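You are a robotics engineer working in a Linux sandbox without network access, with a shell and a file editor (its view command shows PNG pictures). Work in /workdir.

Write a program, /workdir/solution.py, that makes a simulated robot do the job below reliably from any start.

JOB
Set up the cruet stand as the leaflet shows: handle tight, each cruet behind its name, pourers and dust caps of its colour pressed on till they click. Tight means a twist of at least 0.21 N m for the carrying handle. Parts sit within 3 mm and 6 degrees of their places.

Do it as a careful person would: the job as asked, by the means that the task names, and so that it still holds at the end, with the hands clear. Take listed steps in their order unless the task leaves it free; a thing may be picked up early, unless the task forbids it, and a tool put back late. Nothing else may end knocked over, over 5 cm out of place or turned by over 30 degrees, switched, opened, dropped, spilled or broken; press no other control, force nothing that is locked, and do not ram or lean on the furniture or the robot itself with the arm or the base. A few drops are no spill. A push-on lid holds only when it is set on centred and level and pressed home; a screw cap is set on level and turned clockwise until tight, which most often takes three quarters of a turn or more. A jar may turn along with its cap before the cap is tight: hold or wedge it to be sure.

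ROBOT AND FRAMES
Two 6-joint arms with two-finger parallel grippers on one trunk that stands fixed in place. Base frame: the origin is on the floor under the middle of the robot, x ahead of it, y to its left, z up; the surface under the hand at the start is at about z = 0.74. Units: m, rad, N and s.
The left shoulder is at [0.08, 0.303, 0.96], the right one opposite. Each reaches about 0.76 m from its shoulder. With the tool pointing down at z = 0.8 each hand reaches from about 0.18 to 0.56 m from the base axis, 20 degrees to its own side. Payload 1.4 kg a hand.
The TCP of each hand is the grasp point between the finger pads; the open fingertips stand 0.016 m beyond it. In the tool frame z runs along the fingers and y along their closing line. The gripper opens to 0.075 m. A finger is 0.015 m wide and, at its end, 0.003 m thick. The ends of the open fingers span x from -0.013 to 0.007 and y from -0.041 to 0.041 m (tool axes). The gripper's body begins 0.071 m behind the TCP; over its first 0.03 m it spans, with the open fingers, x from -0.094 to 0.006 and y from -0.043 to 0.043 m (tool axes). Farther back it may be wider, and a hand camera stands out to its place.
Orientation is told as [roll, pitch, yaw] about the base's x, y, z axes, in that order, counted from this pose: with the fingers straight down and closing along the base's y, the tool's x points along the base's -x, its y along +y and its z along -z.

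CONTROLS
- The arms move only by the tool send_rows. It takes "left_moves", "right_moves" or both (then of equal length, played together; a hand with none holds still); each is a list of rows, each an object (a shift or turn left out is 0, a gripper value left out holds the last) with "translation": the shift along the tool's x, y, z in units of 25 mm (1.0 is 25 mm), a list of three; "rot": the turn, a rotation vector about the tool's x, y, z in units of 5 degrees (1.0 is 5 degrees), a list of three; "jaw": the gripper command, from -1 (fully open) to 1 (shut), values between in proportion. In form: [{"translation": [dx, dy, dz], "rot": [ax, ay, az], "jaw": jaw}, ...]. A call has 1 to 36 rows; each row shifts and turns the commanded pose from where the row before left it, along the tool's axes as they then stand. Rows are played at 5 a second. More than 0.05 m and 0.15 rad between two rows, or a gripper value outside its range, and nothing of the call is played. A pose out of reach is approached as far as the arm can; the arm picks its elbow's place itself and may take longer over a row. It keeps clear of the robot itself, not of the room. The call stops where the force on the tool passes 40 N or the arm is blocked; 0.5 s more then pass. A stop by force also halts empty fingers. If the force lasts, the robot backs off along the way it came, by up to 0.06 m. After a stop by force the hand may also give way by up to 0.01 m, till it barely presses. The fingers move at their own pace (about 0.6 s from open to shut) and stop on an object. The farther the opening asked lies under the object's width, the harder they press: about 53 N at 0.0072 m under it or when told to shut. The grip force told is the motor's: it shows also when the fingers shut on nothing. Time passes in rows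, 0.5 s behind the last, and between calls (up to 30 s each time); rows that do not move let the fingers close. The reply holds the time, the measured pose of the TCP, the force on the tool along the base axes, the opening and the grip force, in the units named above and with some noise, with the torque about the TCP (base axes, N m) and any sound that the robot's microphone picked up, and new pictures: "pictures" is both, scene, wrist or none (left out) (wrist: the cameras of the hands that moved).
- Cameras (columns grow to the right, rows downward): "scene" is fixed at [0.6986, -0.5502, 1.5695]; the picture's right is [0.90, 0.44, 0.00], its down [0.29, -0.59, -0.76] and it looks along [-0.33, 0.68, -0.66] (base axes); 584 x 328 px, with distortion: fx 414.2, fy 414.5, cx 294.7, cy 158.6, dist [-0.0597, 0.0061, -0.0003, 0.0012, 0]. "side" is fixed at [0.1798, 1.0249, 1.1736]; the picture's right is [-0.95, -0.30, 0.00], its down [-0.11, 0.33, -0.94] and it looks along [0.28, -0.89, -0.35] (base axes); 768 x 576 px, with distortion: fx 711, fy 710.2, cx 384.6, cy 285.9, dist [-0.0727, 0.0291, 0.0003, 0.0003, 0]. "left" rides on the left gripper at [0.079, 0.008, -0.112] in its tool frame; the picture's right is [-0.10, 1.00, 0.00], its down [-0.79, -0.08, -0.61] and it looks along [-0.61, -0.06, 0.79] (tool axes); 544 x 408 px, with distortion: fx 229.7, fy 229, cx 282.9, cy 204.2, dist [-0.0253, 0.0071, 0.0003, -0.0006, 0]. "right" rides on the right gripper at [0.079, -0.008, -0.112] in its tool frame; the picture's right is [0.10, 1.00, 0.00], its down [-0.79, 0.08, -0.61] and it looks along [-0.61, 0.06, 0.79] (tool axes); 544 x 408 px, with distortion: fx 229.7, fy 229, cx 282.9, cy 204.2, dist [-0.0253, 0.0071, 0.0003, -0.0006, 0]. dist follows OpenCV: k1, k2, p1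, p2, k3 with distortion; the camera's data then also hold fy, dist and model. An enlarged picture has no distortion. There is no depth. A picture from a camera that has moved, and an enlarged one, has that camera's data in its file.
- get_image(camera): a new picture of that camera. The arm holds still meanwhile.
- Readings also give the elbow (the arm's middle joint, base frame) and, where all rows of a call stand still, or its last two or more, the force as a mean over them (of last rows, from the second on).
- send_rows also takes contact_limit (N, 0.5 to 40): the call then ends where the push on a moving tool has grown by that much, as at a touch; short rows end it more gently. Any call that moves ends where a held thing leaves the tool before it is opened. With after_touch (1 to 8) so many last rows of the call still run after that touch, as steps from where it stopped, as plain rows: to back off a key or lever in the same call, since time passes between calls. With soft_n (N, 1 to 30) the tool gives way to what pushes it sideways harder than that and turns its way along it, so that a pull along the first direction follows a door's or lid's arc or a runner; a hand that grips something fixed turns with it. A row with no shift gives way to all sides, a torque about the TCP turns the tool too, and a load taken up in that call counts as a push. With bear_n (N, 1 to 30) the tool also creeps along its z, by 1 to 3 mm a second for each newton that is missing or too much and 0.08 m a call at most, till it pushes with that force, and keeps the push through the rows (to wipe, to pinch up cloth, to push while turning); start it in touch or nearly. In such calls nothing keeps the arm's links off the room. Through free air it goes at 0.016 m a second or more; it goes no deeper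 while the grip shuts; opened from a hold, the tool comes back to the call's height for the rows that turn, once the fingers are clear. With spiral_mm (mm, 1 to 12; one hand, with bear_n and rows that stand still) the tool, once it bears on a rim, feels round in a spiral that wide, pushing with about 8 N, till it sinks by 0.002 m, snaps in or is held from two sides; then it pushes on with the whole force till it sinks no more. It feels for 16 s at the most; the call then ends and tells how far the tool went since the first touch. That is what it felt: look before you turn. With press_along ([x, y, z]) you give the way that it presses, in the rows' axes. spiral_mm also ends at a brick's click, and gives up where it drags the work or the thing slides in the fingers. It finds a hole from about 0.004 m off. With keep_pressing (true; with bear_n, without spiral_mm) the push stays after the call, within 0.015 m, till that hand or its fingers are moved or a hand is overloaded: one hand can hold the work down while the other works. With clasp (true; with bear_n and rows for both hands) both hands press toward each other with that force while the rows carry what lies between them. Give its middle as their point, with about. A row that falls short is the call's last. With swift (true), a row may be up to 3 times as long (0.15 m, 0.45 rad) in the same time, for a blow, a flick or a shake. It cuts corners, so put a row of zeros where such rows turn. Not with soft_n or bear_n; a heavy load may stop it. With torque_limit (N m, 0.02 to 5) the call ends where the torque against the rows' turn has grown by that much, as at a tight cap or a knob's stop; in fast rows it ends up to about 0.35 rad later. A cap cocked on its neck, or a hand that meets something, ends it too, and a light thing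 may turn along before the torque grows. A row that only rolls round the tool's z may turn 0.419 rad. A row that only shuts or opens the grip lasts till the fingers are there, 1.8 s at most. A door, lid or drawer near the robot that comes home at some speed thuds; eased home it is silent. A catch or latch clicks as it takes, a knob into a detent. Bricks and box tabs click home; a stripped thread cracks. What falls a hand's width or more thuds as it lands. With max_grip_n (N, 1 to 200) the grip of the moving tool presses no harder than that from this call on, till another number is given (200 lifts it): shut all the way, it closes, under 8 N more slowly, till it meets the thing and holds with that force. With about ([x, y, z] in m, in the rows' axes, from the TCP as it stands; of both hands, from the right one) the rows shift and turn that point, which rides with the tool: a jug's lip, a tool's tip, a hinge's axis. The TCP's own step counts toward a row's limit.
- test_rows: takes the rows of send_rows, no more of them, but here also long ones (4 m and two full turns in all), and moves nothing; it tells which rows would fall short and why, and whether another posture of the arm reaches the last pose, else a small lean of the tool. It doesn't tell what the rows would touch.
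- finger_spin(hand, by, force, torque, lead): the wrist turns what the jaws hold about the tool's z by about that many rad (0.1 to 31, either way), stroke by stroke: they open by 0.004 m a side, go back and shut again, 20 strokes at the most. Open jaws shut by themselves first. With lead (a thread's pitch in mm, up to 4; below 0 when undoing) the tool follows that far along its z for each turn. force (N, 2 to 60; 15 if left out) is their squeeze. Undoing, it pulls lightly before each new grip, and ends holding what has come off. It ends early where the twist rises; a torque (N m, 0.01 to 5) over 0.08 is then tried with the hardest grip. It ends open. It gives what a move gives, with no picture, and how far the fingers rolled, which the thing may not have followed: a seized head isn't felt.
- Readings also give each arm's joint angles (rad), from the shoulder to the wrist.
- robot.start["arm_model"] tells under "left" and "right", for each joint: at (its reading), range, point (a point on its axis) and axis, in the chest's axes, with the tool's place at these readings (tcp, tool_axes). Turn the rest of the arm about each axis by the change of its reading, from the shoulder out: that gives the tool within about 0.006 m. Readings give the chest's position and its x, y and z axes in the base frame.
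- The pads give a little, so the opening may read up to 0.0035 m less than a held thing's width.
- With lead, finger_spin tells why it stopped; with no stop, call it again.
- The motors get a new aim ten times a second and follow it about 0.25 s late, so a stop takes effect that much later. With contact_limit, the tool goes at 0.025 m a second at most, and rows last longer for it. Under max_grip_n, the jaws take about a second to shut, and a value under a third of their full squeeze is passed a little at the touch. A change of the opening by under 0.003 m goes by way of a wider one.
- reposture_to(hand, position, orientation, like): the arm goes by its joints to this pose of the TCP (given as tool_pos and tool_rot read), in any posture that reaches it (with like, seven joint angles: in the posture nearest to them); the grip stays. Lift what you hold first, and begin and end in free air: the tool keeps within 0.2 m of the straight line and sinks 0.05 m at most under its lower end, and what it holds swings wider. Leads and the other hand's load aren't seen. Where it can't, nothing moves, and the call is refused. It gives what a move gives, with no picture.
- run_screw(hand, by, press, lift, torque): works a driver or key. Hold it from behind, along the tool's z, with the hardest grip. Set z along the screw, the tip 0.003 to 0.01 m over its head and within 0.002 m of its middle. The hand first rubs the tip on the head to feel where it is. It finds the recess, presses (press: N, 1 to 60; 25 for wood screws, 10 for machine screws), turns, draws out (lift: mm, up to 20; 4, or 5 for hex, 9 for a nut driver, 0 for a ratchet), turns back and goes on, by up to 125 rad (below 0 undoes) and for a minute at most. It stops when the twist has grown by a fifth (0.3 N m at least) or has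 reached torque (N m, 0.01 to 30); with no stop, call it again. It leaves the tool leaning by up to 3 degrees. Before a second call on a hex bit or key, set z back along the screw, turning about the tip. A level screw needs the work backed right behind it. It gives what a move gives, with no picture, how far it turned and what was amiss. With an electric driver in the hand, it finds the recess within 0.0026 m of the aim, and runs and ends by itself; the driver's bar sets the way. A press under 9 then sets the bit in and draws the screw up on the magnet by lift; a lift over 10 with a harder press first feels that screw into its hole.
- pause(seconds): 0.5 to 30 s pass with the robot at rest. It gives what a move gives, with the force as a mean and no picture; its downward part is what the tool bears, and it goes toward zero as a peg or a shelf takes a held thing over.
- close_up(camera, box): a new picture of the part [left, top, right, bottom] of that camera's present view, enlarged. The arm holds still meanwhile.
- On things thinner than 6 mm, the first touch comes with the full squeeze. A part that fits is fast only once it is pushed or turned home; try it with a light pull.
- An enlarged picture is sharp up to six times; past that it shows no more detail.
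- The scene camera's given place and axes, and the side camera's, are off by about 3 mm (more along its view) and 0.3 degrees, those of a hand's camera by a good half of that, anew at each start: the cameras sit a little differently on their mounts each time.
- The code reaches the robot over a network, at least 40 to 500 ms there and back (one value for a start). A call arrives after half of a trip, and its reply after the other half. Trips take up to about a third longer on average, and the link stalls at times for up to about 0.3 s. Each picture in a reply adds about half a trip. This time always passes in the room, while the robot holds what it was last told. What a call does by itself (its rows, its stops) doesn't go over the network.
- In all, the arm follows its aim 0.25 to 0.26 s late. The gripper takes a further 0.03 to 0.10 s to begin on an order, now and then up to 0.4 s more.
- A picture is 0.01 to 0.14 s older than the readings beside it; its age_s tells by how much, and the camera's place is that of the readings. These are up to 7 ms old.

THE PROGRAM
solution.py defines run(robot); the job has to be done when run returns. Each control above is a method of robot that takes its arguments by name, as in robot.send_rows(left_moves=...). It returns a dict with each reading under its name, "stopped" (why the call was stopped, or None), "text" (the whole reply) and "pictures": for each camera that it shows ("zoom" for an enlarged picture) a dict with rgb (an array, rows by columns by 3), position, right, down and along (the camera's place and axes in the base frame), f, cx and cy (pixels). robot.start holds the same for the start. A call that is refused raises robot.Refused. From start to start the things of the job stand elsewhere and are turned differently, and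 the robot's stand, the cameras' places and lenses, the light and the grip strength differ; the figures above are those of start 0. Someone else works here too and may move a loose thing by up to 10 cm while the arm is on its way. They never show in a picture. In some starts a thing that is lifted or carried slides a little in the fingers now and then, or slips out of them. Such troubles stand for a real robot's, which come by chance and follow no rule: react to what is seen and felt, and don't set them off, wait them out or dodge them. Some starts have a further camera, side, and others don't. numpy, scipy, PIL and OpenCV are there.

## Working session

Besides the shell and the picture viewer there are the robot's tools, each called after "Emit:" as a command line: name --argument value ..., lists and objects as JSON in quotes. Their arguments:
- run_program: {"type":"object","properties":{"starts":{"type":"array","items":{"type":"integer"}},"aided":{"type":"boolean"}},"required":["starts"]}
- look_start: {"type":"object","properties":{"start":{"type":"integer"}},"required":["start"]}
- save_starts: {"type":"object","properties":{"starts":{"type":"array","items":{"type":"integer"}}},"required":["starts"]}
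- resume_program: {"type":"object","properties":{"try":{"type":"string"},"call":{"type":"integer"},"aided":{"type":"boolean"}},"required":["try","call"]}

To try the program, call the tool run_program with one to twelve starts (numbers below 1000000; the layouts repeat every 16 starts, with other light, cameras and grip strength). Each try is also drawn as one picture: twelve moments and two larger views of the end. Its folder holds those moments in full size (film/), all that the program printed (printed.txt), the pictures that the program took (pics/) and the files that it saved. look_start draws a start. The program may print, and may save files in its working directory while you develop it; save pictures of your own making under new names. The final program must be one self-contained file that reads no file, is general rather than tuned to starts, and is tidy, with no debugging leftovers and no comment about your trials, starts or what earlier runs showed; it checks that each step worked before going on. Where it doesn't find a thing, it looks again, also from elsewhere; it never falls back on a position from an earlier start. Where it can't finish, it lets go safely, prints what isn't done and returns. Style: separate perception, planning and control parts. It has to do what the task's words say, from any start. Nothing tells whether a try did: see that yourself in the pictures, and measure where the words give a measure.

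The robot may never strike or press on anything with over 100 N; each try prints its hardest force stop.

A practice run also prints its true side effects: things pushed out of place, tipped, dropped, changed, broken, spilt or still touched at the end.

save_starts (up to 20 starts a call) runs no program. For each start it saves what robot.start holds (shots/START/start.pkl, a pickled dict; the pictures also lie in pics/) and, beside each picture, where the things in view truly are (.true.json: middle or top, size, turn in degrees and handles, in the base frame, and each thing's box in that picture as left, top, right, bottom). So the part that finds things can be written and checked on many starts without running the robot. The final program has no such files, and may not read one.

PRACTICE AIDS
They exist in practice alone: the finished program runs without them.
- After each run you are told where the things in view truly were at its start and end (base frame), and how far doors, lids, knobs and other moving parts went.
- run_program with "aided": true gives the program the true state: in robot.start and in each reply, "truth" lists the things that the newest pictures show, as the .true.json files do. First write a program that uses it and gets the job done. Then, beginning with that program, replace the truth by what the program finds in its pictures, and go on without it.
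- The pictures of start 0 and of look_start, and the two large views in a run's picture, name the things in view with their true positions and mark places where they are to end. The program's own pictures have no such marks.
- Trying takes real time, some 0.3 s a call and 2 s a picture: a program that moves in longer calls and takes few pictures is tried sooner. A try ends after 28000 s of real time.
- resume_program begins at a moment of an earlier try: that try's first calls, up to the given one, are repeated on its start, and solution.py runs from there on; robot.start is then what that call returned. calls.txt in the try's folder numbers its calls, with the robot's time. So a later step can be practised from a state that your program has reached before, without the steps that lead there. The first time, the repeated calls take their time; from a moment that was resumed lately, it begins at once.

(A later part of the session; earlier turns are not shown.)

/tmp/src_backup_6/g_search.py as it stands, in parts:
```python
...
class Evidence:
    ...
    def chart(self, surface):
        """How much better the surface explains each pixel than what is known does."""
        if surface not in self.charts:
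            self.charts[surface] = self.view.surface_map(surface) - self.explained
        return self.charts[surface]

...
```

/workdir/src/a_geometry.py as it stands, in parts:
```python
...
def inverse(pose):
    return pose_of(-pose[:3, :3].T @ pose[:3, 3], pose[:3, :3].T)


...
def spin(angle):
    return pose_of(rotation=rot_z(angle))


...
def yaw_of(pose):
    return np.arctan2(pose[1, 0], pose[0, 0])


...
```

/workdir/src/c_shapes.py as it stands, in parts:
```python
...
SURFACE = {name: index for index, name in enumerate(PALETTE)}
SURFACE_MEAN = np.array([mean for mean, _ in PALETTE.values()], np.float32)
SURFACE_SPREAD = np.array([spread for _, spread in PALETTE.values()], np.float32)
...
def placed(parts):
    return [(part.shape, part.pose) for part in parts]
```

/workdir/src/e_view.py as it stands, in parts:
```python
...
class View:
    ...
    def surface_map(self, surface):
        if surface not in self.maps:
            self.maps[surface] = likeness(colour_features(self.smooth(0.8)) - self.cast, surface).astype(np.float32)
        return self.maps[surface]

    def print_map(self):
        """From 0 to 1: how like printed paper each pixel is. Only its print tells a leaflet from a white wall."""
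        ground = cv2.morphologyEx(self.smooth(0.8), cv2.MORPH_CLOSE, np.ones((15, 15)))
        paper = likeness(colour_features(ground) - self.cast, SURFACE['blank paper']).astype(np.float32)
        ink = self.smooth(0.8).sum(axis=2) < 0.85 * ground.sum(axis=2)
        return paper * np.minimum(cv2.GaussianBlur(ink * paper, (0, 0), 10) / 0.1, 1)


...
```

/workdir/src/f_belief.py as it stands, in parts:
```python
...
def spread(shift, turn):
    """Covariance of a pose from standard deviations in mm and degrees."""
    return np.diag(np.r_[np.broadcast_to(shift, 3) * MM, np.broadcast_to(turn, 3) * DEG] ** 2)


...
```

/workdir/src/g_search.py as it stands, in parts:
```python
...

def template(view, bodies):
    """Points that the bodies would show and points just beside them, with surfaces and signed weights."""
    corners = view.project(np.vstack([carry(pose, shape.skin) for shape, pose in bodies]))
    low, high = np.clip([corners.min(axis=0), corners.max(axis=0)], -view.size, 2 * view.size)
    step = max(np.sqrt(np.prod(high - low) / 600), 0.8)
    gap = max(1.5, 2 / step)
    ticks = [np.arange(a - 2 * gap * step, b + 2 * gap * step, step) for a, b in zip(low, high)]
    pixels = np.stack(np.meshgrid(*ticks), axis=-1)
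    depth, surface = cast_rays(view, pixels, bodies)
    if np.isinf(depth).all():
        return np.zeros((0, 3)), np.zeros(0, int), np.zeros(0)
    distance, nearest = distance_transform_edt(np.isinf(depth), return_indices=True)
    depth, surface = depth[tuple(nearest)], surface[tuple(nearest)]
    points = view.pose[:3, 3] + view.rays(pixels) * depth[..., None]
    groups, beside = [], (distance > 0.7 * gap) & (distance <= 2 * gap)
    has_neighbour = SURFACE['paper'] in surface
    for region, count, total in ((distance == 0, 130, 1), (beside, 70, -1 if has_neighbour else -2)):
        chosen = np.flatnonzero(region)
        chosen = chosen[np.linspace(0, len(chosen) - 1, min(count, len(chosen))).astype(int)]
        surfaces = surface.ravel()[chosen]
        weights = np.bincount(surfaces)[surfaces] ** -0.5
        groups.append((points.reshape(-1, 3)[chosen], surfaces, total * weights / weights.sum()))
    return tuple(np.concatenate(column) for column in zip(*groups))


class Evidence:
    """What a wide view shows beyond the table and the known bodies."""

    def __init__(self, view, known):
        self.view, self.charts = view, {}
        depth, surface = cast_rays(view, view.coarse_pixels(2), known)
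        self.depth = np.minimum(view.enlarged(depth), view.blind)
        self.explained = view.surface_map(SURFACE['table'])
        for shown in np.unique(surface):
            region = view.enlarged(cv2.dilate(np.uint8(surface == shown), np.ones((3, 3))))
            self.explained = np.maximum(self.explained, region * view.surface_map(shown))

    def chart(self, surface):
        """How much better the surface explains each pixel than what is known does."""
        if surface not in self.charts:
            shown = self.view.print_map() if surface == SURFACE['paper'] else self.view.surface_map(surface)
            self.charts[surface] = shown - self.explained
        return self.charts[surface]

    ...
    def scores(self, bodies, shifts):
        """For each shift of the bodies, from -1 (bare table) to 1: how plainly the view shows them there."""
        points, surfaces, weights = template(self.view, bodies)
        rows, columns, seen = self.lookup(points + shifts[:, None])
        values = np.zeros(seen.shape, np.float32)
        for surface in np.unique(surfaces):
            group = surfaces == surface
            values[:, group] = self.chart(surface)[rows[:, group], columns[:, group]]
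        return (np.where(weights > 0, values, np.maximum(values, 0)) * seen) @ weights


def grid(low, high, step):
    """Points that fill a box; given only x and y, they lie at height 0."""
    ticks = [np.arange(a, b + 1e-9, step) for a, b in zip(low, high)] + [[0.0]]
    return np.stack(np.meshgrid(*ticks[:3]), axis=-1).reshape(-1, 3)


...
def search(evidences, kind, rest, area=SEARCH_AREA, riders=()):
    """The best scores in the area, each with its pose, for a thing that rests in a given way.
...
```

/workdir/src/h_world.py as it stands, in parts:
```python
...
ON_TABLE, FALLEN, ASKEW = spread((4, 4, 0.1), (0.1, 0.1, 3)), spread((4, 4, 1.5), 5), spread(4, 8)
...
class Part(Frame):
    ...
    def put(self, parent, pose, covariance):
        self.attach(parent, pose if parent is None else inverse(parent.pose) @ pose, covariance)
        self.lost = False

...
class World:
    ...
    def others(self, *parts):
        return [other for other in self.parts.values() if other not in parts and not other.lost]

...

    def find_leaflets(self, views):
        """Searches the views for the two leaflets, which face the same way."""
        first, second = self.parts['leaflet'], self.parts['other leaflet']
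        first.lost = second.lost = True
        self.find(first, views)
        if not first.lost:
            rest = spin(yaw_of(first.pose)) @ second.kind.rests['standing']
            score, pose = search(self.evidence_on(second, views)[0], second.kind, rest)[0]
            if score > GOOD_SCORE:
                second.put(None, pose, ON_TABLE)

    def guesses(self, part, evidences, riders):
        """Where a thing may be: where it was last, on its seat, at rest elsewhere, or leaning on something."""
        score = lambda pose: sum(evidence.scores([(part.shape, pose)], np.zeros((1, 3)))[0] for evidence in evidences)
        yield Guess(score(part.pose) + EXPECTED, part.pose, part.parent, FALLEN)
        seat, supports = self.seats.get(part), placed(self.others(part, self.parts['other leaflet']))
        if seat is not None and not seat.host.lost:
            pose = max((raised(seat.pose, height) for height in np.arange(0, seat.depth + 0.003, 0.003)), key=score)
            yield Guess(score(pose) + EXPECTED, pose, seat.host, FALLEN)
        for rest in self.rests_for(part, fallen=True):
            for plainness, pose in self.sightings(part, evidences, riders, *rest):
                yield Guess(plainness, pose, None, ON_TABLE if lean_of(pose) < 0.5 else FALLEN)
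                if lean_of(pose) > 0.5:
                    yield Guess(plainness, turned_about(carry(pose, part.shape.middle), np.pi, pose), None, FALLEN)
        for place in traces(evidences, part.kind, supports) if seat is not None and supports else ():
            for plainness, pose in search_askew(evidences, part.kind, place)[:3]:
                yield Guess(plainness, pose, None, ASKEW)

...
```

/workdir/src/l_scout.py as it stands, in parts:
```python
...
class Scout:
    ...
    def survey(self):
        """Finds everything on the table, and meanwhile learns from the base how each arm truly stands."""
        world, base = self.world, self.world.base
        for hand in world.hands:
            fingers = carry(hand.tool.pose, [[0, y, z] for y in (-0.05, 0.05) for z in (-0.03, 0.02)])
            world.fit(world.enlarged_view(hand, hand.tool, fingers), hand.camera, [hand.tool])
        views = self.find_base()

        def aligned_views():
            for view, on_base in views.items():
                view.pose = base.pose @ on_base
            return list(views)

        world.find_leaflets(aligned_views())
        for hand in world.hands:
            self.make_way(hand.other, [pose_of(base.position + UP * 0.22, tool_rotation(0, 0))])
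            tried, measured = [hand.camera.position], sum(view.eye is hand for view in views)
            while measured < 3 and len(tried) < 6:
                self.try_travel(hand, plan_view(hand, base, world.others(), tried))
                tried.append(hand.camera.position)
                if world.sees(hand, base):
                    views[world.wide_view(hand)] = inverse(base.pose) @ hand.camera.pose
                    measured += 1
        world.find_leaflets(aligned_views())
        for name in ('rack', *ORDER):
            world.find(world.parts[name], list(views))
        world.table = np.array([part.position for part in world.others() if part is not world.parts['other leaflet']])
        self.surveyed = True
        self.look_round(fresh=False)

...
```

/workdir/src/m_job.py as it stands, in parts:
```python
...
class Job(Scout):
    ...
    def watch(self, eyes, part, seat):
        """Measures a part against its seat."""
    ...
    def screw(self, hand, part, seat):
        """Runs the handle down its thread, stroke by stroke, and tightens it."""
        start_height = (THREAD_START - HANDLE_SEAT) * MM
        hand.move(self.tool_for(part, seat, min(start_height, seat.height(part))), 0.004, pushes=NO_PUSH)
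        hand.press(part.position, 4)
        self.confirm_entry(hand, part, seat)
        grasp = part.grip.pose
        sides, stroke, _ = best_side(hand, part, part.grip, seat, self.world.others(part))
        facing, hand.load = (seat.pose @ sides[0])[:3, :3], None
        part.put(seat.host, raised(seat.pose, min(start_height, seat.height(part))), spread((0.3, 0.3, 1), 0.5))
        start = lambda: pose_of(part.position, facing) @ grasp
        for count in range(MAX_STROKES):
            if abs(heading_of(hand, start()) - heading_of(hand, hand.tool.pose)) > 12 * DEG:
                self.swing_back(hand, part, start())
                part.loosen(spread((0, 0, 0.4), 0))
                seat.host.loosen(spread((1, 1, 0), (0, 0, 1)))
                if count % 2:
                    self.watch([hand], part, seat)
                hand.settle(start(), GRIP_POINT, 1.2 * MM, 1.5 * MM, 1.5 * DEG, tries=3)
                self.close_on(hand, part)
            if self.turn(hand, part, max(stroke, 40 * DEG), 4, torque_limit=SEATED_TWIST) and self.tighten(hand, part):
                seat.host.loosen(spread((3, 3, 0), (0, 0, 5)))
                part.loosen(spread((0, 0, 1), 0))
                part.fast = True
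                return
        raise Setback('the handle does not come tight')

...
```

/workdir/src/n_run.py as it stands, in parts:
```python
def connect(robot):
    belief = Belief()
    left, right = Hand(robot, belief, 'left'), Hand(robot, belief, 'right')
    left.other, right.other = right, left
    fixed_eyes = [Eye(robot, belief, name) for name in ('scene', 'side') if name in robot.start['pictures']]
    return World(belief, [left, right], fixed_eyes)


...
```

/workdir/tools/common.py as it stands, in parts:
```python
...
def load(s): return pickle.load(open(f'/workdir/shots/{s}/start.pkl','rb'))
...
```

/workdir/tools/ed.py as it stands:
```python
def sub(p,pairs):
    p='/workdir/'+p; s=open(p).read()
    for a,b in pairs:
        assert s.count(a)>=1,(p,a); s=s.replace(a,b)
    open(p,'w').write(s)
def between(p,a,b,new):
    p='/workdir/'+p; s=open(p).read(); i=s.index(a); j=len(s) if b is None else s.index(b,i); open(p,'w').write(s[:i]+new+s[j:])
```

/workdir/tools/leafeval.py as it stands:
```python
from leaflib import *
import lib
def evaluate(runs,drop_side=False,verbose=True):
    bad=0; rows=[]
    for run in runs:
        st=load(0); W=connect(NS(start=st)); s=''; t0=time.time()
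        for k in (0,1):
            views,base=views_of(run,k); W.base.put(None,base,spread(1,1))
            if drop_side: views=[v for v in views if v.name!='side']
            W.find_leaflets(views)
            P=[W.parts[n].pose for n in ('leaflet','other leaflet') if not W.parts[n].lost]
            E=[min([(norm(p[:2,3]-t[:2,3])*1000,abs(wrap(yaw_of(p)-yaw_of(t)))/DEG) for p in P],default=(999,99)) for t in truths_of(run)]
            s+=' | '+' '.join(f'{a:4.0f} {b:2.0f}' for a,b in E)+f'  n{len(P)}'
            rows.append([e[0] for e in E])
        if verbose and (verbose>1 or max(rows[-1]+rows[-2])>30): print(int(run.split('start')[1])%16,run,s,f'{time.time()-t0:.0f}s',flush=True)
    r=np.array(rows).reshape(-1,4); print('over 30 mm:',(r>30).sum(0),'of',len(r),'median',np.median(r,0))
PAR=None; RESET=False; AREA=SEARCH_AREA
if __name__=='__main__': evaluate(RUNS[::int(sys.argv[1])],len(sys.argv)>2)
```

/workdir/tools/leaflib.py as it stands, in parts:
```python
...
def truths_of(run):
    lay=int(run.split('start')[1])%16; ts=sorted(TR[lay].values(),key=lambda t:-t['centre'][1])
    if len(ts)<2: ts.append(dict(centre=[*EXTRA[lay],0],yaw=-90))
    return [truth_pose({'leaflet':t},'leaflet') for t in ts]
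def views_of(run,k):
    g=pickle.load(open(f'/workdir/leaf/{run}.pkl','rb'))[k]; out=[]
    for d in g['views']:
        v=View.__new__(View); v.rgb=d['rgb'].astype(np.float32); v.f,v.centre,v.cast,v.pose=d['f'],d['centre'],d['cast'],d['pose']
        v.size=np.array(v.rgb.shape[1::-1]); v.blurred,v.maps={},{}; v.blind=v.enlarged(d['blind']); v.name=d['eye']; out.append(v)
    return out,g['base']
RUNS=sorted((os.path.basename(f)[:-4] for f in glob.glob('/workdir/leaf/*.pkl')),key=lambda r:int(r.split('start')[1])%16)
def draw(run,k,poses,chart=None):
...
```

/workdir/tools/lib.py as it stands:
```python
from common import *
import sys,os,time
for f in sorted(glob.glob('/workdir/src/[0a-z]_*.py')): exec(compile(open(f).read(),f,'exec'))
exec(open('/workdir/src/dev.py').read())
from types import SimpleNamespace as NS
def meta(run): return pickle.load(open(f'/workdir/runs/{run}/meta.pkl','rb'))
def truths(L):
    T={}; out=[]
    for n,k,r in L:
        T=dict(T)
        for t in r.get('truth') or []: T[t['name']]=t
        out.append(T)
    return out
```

View /workdir/v/a.jpg

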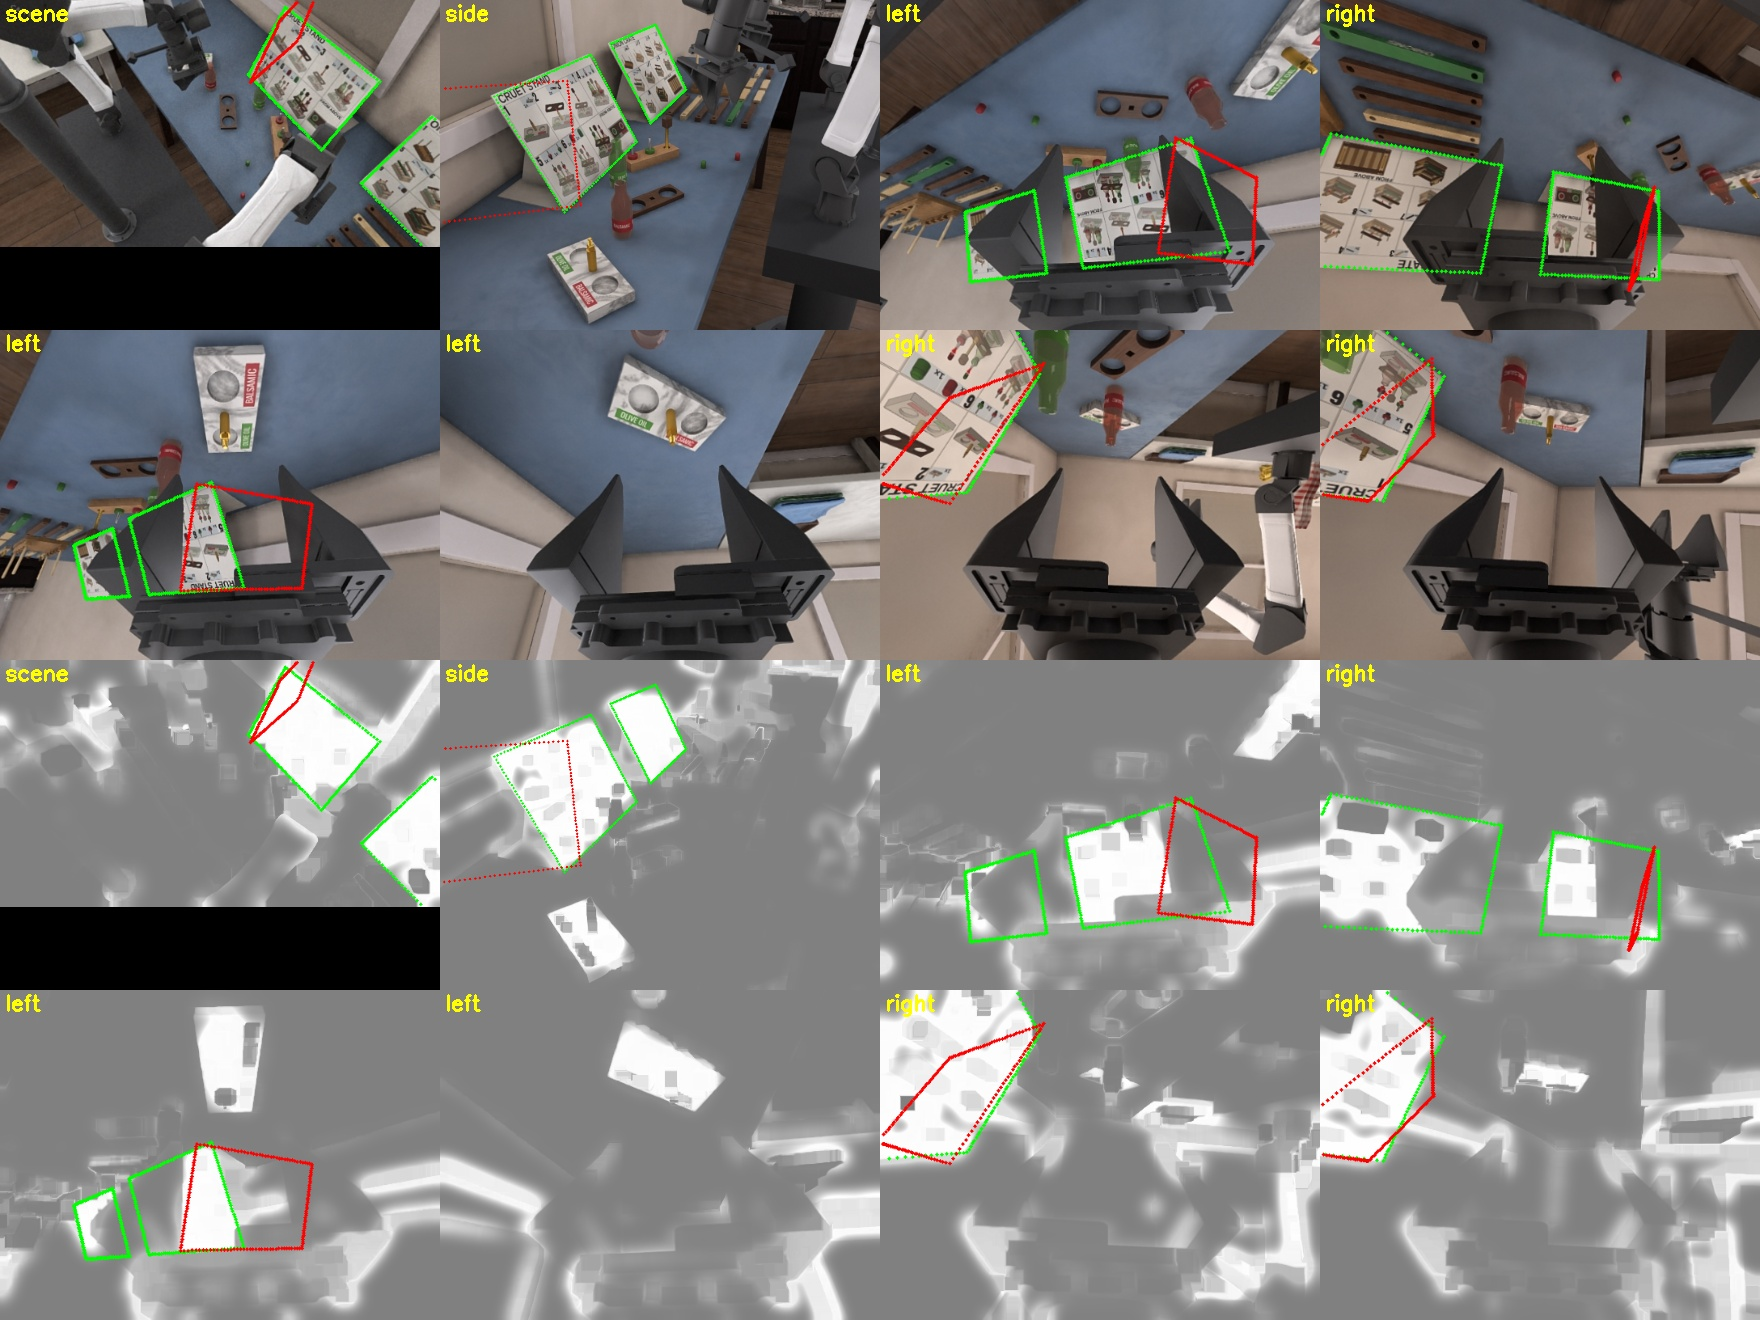

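```bash
cd /workdir/tools && cat > /tmp/b.py <<'E'
import leafeval,lib
from leaflib import *
V=sys.argv[1]; C=float(sys.argv[2])
i0=Evidence.__init__
def init(s,view,known):
    i0(s,view,known)
    if not hasattr(view,'pm'): view.pm=view.print_map()
    s.charts[SURFACE['paper']]=view.pm-np.maximum(s.explained,C*(1-view.pm))
    if 'm' in V: s.charts[SURFACE['marble side']]=-view.surface_map(SURFACE['table'])
Evidence.__init__=init
leafeval.evaluate(RUNS,'s' in V,verbose='v' in V)
E
sed -i "s/'median',np.median(r,0))/'median',np.median(r,0),'over 80',(r>80).sum(0),'max',r.max(0).round())/" leafeval.py
export OMP_NUM_THREADS=1 PYTHONPATH=.:$PYTHONPATH
(for a in "s 0.5" "s 1" "sm 0.5" "sm 0"; do echo $a $(python /tmp/b.py $a); done) > /tmp/l1.txt 2>&1 &
(for a in "x 0.5" "x 1" "m 0.5"; do echo $a $(python /tmp/b.py $a); done) > /tmp/l2.txt 2>&1; wait; cat /tmp/l1.txt /tmp/l2.txt
```

```text
s 0.5 over 30 mm: [ 1 19 0 6] of 37 median [ 5.42 35.05 8.07 17.78] over 80 [ 1 12 0 3] max [ 81. 627. 27. 599.]
s 1 over 30 mm: [ 1 19 0 7] of 37 median [ 6.95 36.42 8.73 18.35] over 80 [ 1 12 0 5] max [ 81. 674. 28. 643.]
sm 0.5 over 30 mm: [ 2 19 0 2] of 37 median [ 9.79 32.48 9.22 12.37] over 80 [ 0 14 0 1] max [ 69. 679. 27. 599.]
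sm 0 over 30 mm: [ 2 21 0 10] of 37 median [ 9.79 34.07 10.96 14.86] over 80 [ 2 10 0 5] max [246. 693. 27. 580.]
x 0.5 over 30 mm: [2 9 0 3] of 37 median [ 5.43 15.94 6.97 13.41] over 80 [0 5 0 1] max [ 71. 646. 27. 599.]
x 1 over 30 mm: [ 2 10 2 7] of 37 median [ 6.76 16.02 8.32 16.76] over 80 [0 5 0 2] max [ 49. 646. 34. 646.]
m 0.5 over 30 mm: [ 1 10 0 2] of 37 median [ 9.47 18.3 10.96 15.69] over 80 [0 4 0 1] max [ 57. 632. 27. 605.]
```

```bash
cd /workdir/tools && cat > /tmp/x.py <<'E'
from ed import *
sub('src/g_search.py',[("""    groups, beside = [], (distance > 0.7 * gap) & (distance <= 2 * gap)
    has_neighbour = SURFACE['paper'] in surface
    for region, count, total in ((distance == 0, 130, 1), (beside, 70, -1 if has_neighbour else -2)):
""","""    groups, beside = [], (distance > 0.7 * gap) & (distance <= 2 * gap)
    for region, count, total in ((distance == 0, 130, 1), (beside, 70, -spill_cost)):
"""),("def template(view, bodies):","def template(view, bodies, spill_cost):"),
("template(self.view, bodies)","template(self.view, bodies, self.spill_cost)"),
("""            shown = self.view.print_map() if surface == SURFACE['paper'] else self.view.surface_map(surface)
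            self.charts[surface] = shown - self.explained
""","""            self.charts[surface] = self.view.surface_map(surface) - self.explained
"""),
('''    """What a wide view shows beyond the table and the known bodies."""

''','''    """What a wide view shows beyond the table and the known bodies.
    spill_cost: how much a thing's colour just outside its outline counts against it."""

    spill_cost = 2

'''),
('''def grid(low''','''class PrintEvidence(Evidence):
    """Evidence for a leaflet. Its blank sides look like the walls, so only print counts for it."""

    spill_cost = 1

    def __init__(self, view, known):
        super().__init__(view, known)
        printed = view.print_map()
        self.charts[SURFACE['paper']] = printed - np.maximum(self.explained, 0.5 * (1 - printed))
        self.charts[SURFACE['marble side']] = -view.surface_map(SURFACE['table'])


def grid(low''')])
sub('src/e_view.py',[(" Only its print tells a leaflet from a white wall.","")])
between('src/h_world.py',"    def find_leaflets","    def guesses",'''    def find_leaflets(self, views):
        """Searches the views for the two leaflets; the second faces the way the first does."""
        leaflets, yaw = [part for part in self.parts.values() if part.is_leaflet], 0
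        for leaflet in leaflets:
            leaflet.lost = True
        for leaflet in leaflets:
            evidences = [PrintEvidence(view, placed(self.others())) for view in views]
            score, pose = search(evidences, leaflet.kind, spin(yaw) @ leaflet.kind.rests['standing'])[0]
            if score <= 0:
                return
            leaflet.put(None, pose, ON_TABLE)
            yaw = yaw_of(pose)

''')
E
export OMP_NUM_THREADS=1; PYTHONPATH=. python /tmp/x.py; (python leafeval.py 1) > /tmp/l1.txt 2>&1 & cd /workdir/tools; sleep 1; (python leafeval.py 1 s) > /tmp/l2.txt 2>&1; wait; cat /tmp/l1.txt /tmp/l2.txt
```

```text
0 014_start32  |    6  0   47  0  n2 |    2  0    8  0  n2 5s
2 016_start50  |   15  0   42  3  n2 |   15  0   28  3  n2 5s
3 019_start83  |   57  7   75  5  n2 |   27  2   10  0  n2 4s
5 019_start85  |   15  1   76  3  n2 |    3  2   20  2  n2 5s
6 020_start86  |    5  2  343  2  n2 |    4  5  363  5  n2 5s
7 014_start39  |   18  3   39  5  n2 |    7  1   14  3  n2 5s
12 014_start44  |   16  3  323  2  n2 |   21  2    7  3  n2 4s
14 014_start46  |   30  7   30  5  n2 |   27  4   41  2  n2 4s
14 019_start78  |   15  2   41  0  n2 |   22  2   27  0  n2 4s
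15 014_start47  |   24  0   57  2  n2 |   14  1   14  3  n2 4s
15 016_start63  |    8  0   81  2  n2 |   13  0   20  2  n2 4s
over 30 mm: [ 1 10  0  2] of 37 median [ 9.47 18.3  10.96 15.69] over 80 [0 3 0 1] max [ 57. 343.  27. 363.]
0 016_start48  |    6  2  159  2  n2 |    6  0    6  0  n2 4s
0 014_start32  |   14  3  167  3  n2 |    6  0    7  0  n2 4s
3 019_start83  |   69 14  429 12  n2 |   27  2   24  0  n2 3s
3 019_start67  |   14  3  244  5  n2 |   20  0   24  2  n2 3s
3 014_start35  |   10  3  477  5  n2 |   11  4   16  2  n2 3s
5 019_start85  |   23  1  127  3  n2 |   16  1   28  3  n2 4s
5 014_start37  |    9  1   51  3  n2 |    4  4    7  0  n2 4s
6 020_start86  |    5  2  368  2  n2 |    5  2  382  2  n2 4s
7 020_start87  |    6  0   11  2  n2 |   17  3   49  5  n2 4s
8 020_start88  |    8  3   32  0  n2 |    8  0    8  3  n2 4s
9 014_start41  |    7  0   60  5  n2 |   12  2   25  7  n2 4s
10 016_start58  |   38  3   42  3  n2 |   15  2   13  2  n2 4s
10 020_start90  |   10  2   33  2  n2 |   11  0   10  0  n2 4s
12 014_start44  |   12  3  364  2  n2 |   21  2    8  3  n2 3s
13 014_start45  |    7  1   42  3  n2 |    6  0    4  2  n2 4s
14 019_start78  |   16  0  272  2  n2 |   22  2   22  0  n2 3s
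15 014_start47  |   24  0   57  2  n2 |   17  1    8  3  n2 3s
15 019_start79  |   14  2  544  0  n2 |    7  5   26  7  n2 3s
15 016_start63  |    8  0   90  2  n2 |   18  5   22  7  n2 3s
over 30 mm: [ 2 18  0  2] of 37 median [ 9.79 27.62  9.22 12.37] over 80 [ 0 11  0  1] max [ 69. 544.  27. 382.]
```

```bash
cd /workdir/tools && cat > /tmp/c.py <<'E'
from leaflib import *
run=sys.argv[1]; k=int(sys.argv[2])
W=connect(NS(start=load(0))); views,base=views_of(run,k); W.base.put(None,base,spread(1,1))
W.find_leaflets(views)
p=W.parts['other leaflet']; pose=p.pose; p.lost=True
ev=[PrintEvidence(v,placed(W.others())) for v in views]
for s,q in search(ev,p.kind,spin(yaw_of(W.parts['leaflet'].pose))@p.kind.rests['standing']): print(round(s,2),q[:2,3],[round(float(e.scores([(p.shape,q)],np.zeros((1,3)))[0]),2) for e in ev])
for t in truths_of(run): print('true',t[:2,3],[round(float(e.scores([(p.shape,t)],np.zeros((1,3)))[0]),2) for e in ev])
a=draw(run,k,[pose]); b=draw(run,k,[pose],lambda v:v.print_map())
cv2.imwrite('/workdir/v/a.jpg',np.vstack([a,b]))
E
PYTHONPATH=.:$PYTHONPATH python /tmp/c.py 020_start86 1
```

```text
0.25 [ 0.69 -0.8 ] [0.0, 0.0, 0.25, -0.0, 0.0, 0.0, 0.0, 0.0]
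0.2 [ 0.54 -0.5 ] [0.03, 0.01, 0.27, -0.1, 0.0, 0.02, -0.0, 0.0]
-0.08 [0.68 0.1 ] [-0.04, 0.01, 0.0, -0.03, -0.04, 0.0, 0.0, 0.0]
-0.32 [ 0.67 -0.21] [-0.03, -0.0, -0.03, -0.09, -0.02, -0.01, -0.17, 0.0]
true [0.52 0.13] [-0.06, -0.03, 0.04, -0.01, -0.02, 0.01, -0.02, -0.01]
true [ 0.54 -0.47] [0.05, -0.01, 0.25, -0.11, 0.0, 0.02, -0.0, 0.0]
```

View /workdir/v/a.jpg

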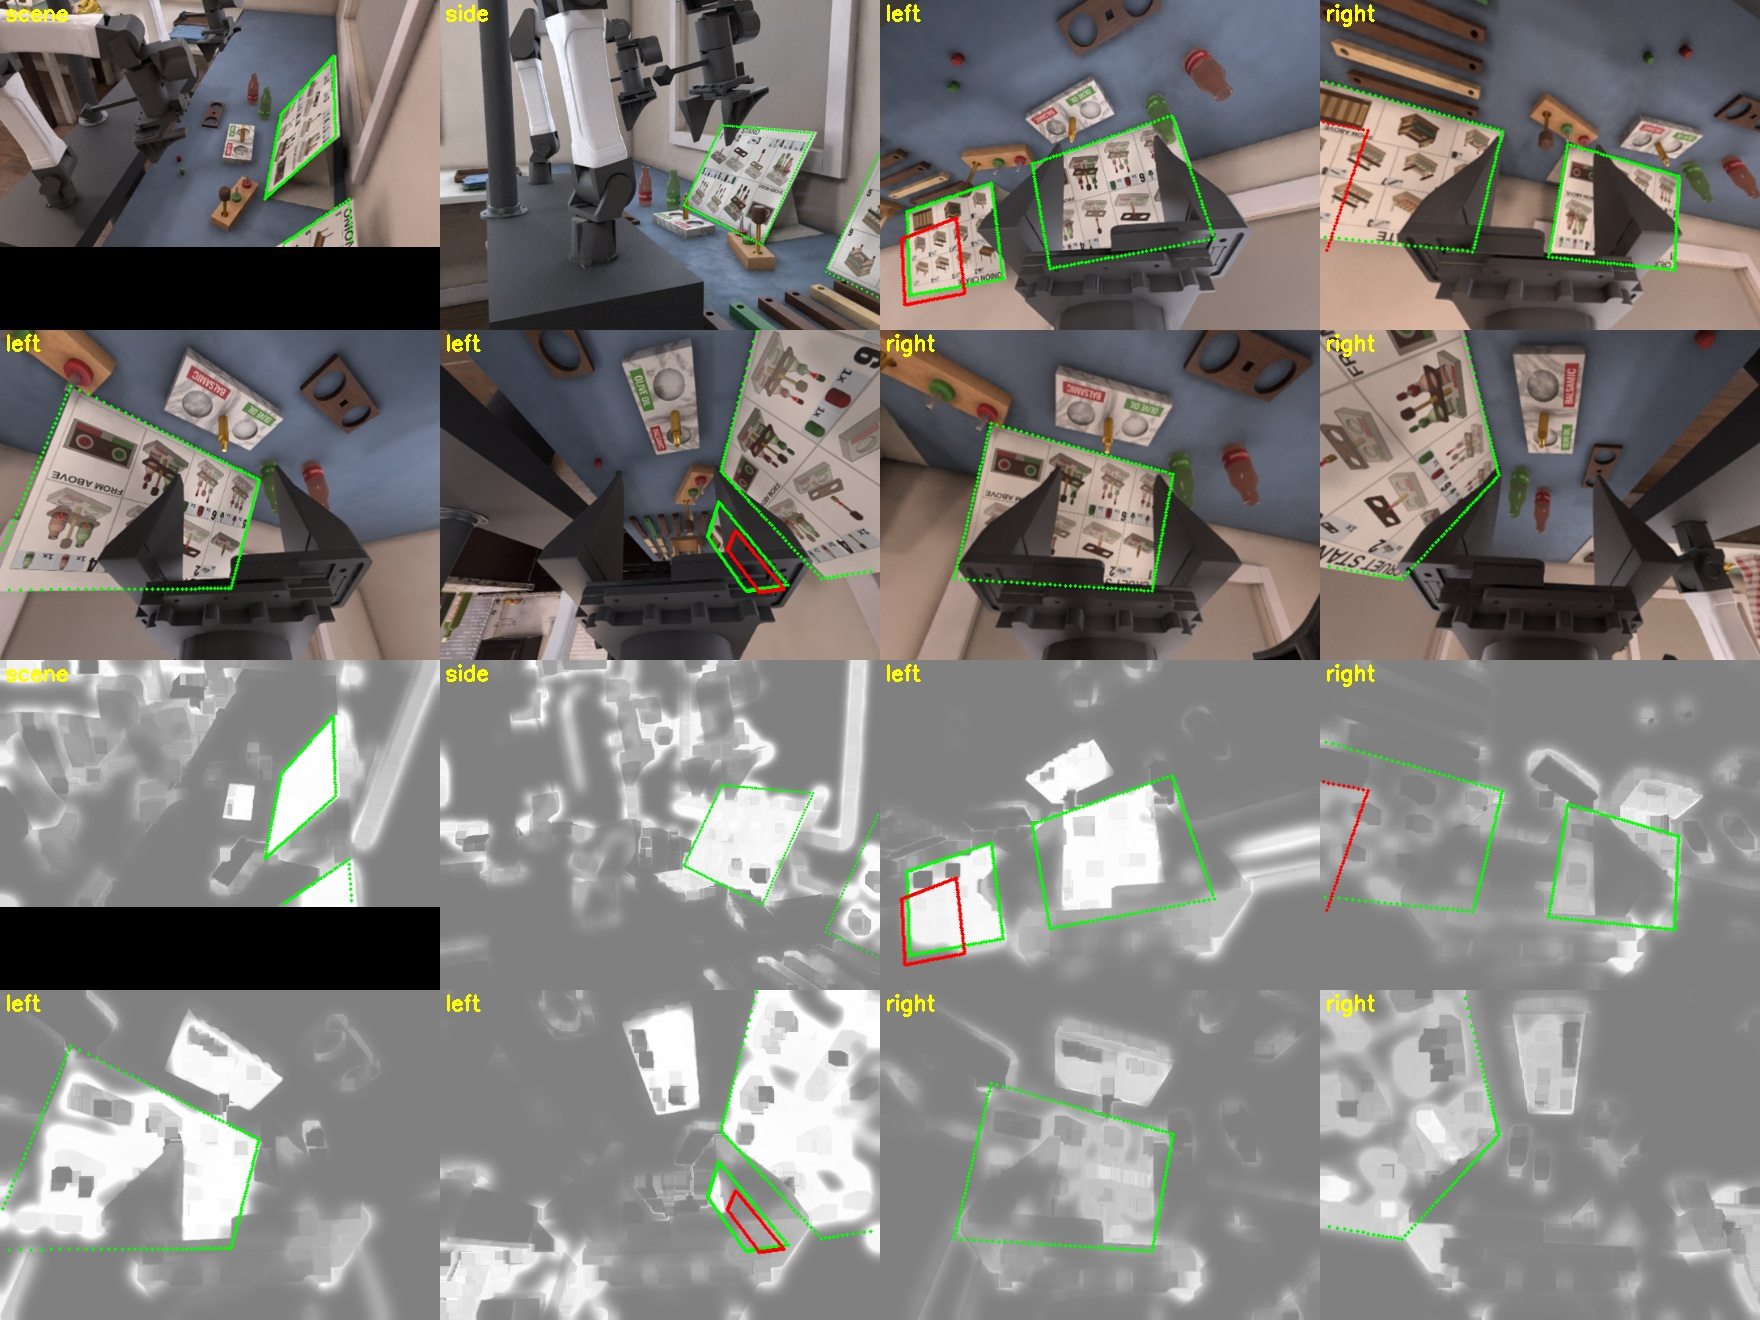

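```bash
cd /workdir/tools && cat > /tmp/b.py <<'E'
import leafeval,lib
from leaflib import *
V=sys.argv[1]; i=SURFACE['blank paper']
SURFACE_MEAN[i]=(float(sys.argv[2]),-0.01,5.2); SURFACE_SPREAD[i]=(float(sys.argv[3]),float(sys.argv[4]),0.5)
leafeval.evaluate(RUNS,'s' in V,verbose='v' in V)
E
export OMP_NUM_THREADS=1 PYTHONPATH=.:$PYTHONPATH
(for a in "s 0.06 0.1 0.06" "s 0.05 0.11 0.08"; do echo $a $(python /tmp/b.py $a); done) > /tmp/l1.txt 2>&1 &
(for a in "x 0.06 0.1 0.06" "x 0.05 0.11 0.08"; do echo $a $(python /tmp/b.py $a); done) > /tmp/l2.txt 2>&1; wait; cat /tmp/l1.txt /tmp/l2.txt
```

```text
s 0.06 0.1 0.06 over 30 mm: [ 1 16 0 4] of 37 median [ 9.49 26.15 10.61 12.29] over 80 [ 0 10 0 1] max [ 53. 523. 27. 225.]
s 0.05 0.11 0.08 over 30 mm: [ 1 16 0 5] of 37 median [10.15 26.15 8.52 13.54] over 80 [ 0 11 0 1] max [ 53. 523. 27. 225.]
x 0.06 0.1 0.06 over 30 mm: [ 2 11 0 6] of 37 median [11.43 18.07 10.96 15.61] over 80 [0 3 0 1] max [ 57. 371. 27. 363.]
x 0.05 0.11 0.08 over 30 mm: [1 9 1 7] of 37 median [10.15 20.85 8.32 15.85] over 80 [0 3 0 2] max [ 57. 623. 31. 623.]
```

```bash
cd /workdir/tools && cat > /tmp/x.py <<'E'
from ed import *
between('src/h_world.py',"    def find_leaflets","    def guesses",'''    def find_leaflets(self, views):
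        """Searches the views for the leaflet, and then for the other one, which stands in line with it."""
        first, second = self.parts['leaflet'], self.parts['other leaflet']
        first.lost = second.lost = True

        def poses(leaflet, yaw):
            evidences = [PrintEvidence(view, placed(self.others())) for view in views]
            found = search(evidences, leaflet.kind, spin(yaw) @ leaflet.kind.rests['standing'])
            return [pose for score, pose in found if score > 0]

        for pose in poses(first, 0)[:1]:
            first.put(None, pose, ON_TABLE)
            in_line = [other for other in poses(second, yaw_of(pose)) if abs((inverse(pose) @ other)[1, 3]) < 0.12]
            if in_line:
                second.put(None, in_line[0], ON_TABLE)

''')
E
export OMP_NUM_THREADS=1; PYTHONPATH=. python /tmp/x.py; (python leafeval.py 1) > /tmp/l1.txt 2>&1 & cd /workdir/tools; sleep 1; (python leafeval.py 1 s) > /tmp/l2.txt 2>&1; wait; cat /tmp/l1.txt; tail -1 /tmp/l2.txt; grep n1 /tmp/l2.txt
```

```text
0 014_start32  |    6  0   47  0  n2 |    2  0    8  0  n2 5s
2 016_start50  |   15  0   42  3  n2 |   15  0   28  3  n2 4s
3 019_start83  |   57  7   75  5  n2 |   27  2   10  0  n2 4s
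5 019_start85  |   15  1   76  3  n2 |    3  2   20  2  n2 4s
6 020_start86  |    5  2   24  2  n2 |    4  5  363  5  n2 5s
7 014_start39  |   18  3   39  5  n2 |    7  1   14  3  n2 5s
12 014_start44  |   16  3  209  2  n2 |   21  2    7  3  n2 4s
14 014_start46  |   30  7   30  5  n2 |   27  4   41  2  n2 4s
14 019_start78  |   15  2   41  0  n2 |   22  2   27  0  n2 4s
15 014_start47  |   24  0   57  2  n2 |   14  1   14  3  n2 4s
15 016_start63  |    8  0   81  2  n2 |   13  0   20  2  n2 4s
over 30 mm: [1 9 0 2] of 37 median [ 9.47 18.3  10.96 15.69] over 80 [0 2 0 1] max [ 57. 209.  27. 363.]
over 30 mm: [ 2 18  0  2] of 37 median [ 9.79 27.62  9.22 12.37] over 80 [ 0 10  0  0] max [ 69. 682.  27.  49.]
9 016_start57  |   14  3  682  8  n1 |    7  2    3  3  n2 4s
```

```bash
cd /workdir/tools && cat > /tmp/x.py <<'E'
from ed import *
sub('src/h_world.py',[("""            in_line = [other for other in poses(second, yaw_of(pose)) if abs((inverse(pose) @ other)[1, 3]) < 0.12]
            if in_line:
                second.put(None, in_line[0], ON_TABLE)
""","""            for other in poses(second, yaw_of(pose)):
                if second.lost and np.all(np.abs((inverse(pose) @ other)[:2, 3]) < (0.8, 0.12)):
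                    second.put(None, other, ON_TABLE)
"""),("which stands in line with it","which stands next to it in line")])
sub('src/m_job.py',[
("self.watch([hand], part, seat)","self.watch([hand.other, hand], part, seat)"),
])
E
export OMP_NUM_THREADS=1; PYTHONPATH=. python /tmp/x.py; python leafeval.py 1 | tail -7; grep -n "leant\|out of reach" -l ../runs/0*/calls.txt | head; cat leans.py
```

```text
7 014_start39  |   18  3   39  5  n2 |    7  1   14  3  n2 4s
12 014_start44  |   16  3  209  2  n2 |   21  2    7  3  n2 4s
14 014_start46  |   30  7   30  5  n2 |   27  4   41  2  n2 4s
14 019_start78  |   15  2   41  0  n2 |   22  2   27  0  n2 4s
15 014_start47  |   24  0   57  2  n2 |   14  1   14  3  n2 3s
15 016_start63  |    8  0   81  2  n2 |   13  0   20  2  n2 4s
over 30 mm: [1 9 0 2] of 37 median [ 9.47 18.3  10.96 15.69] over 80 [0 2 0 0] max [ 57. 209.  27.  41.]
from lib import *
import re
for d in sorted(sum((glob.glob(f'/workdir/runs/{a}_start*/log.pkl') for a in sys.argv[1:]),[])):
    try: L=pickle.load(open(d,'rb'))
    except: continue
    out=[]
    for i,(n,k,r) in enumerate(L):
        for l in r['text'].split('\n'):
            if re.search('leant|crash|blocked|passed its limit|out of reach',l): out.append(f"{i}:{re.sub('the |on something, up to |stopped in row |; the commanded.*','',l)[:40]}")
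    if out: print(d.split('/')[-2],out)
    del L
```

```bash
cd /workdir/tools && python leans.py 020 019; python - <<'E'
import pickle
L=pickle.load(open('/workdir/runs/020_start86/log.pkl','rb'))
n=0
for i,(c,k,r) in enumerate(L):
    if 'leant' in r['text']:
        print(i,[l for l in r['text'].split('\n') if 'leant' in l],r['stopped'],r['right_tool_pos'],r['right_force']); n+=1
        if n>5: break
print([k for k in r if k not in('pictures','truth')])
E
```

```text
020_start86 ['111:right forearm leant 9 N', '112:right forearm leant 9 N', '113:right forearm leant 12 N', '114:right forearm leant 14 N', '115:right forearm leant 11 N', '136:right forearm leant 11 N', '137:right forearm leant 9 N', '138:right forearm leant 6 N', '154:right forearm leant 11 N', '155:right forearm leant 16 N', '156:right forearm leant 12 N', '157:right forearm leant 13 N', '158:right forearm leant 15 N', '159:right forearm leant 14 N', '172:right forearm leant 4 N', '173:right forearm leant 4 N', '174:right forearm leant 5 N', '176:right forearm leant 12 N', '177:right forearm leant 14 N', '178:right forearm leant 14 N', '179:right forearm leant 14 N', '180:right forearm leant 11 N', '181:right forearm leant 9 N']
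020_start88 ['459:left hand out of reach, approached as fa']
020_start90 ['601:3 (right hand): arm was blocked']
111 ['the right forearm leant on something, up to 9 N'] None [0.4887, -0.2334, 0.791] [-10.2, -0.7, 7.9]
112 ['the right forearm leant on something, up to 9 N'] None [0.4864, -0.2335, 0.7834] [-0.9, -1.5, 8.1]
113 ['the right forearm leant on something, up to 12 N'] None [0.4853, -0.2338, 0.7855] [-9.3, -0.5, 7.3]
114 ['the right forearm leant on something, up to 14 N'] None [0.4913, -0.2347, 0.7866] [-5.2, -0.9, 6.9]
115 ['the right forearm leant on something, up to 11 N'] None [0.4874, -0.2351, 0.7894] [-1.3, -0.4, 2.3]
136 ['the right forearm leant on something, up to 11 N'] None [0.4966, -0.2273, 0.7856] [-3.6, -2.3, 7.7]
['stopped', 'text', 'time_s', 'left_tool_pos', 'left_tool_rot', 'left_force', 'left_mean force', 'left_moment', 'left_gripper_width', 'left_finger_force', 'left_joint angles', 'left_elbow', 'right_tool_pos', 'right_tool_rot', 'right_force', 'right_mean force', 'right_moment', 'right_gripper_width', 'right_finger_force', 'right_joint angles', 'right_elbow', "right joints allow a turn about the tool's z of", 'the right forearm leant on something, up to 11 N', 'chest position', 'chest axes', 'real']
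```

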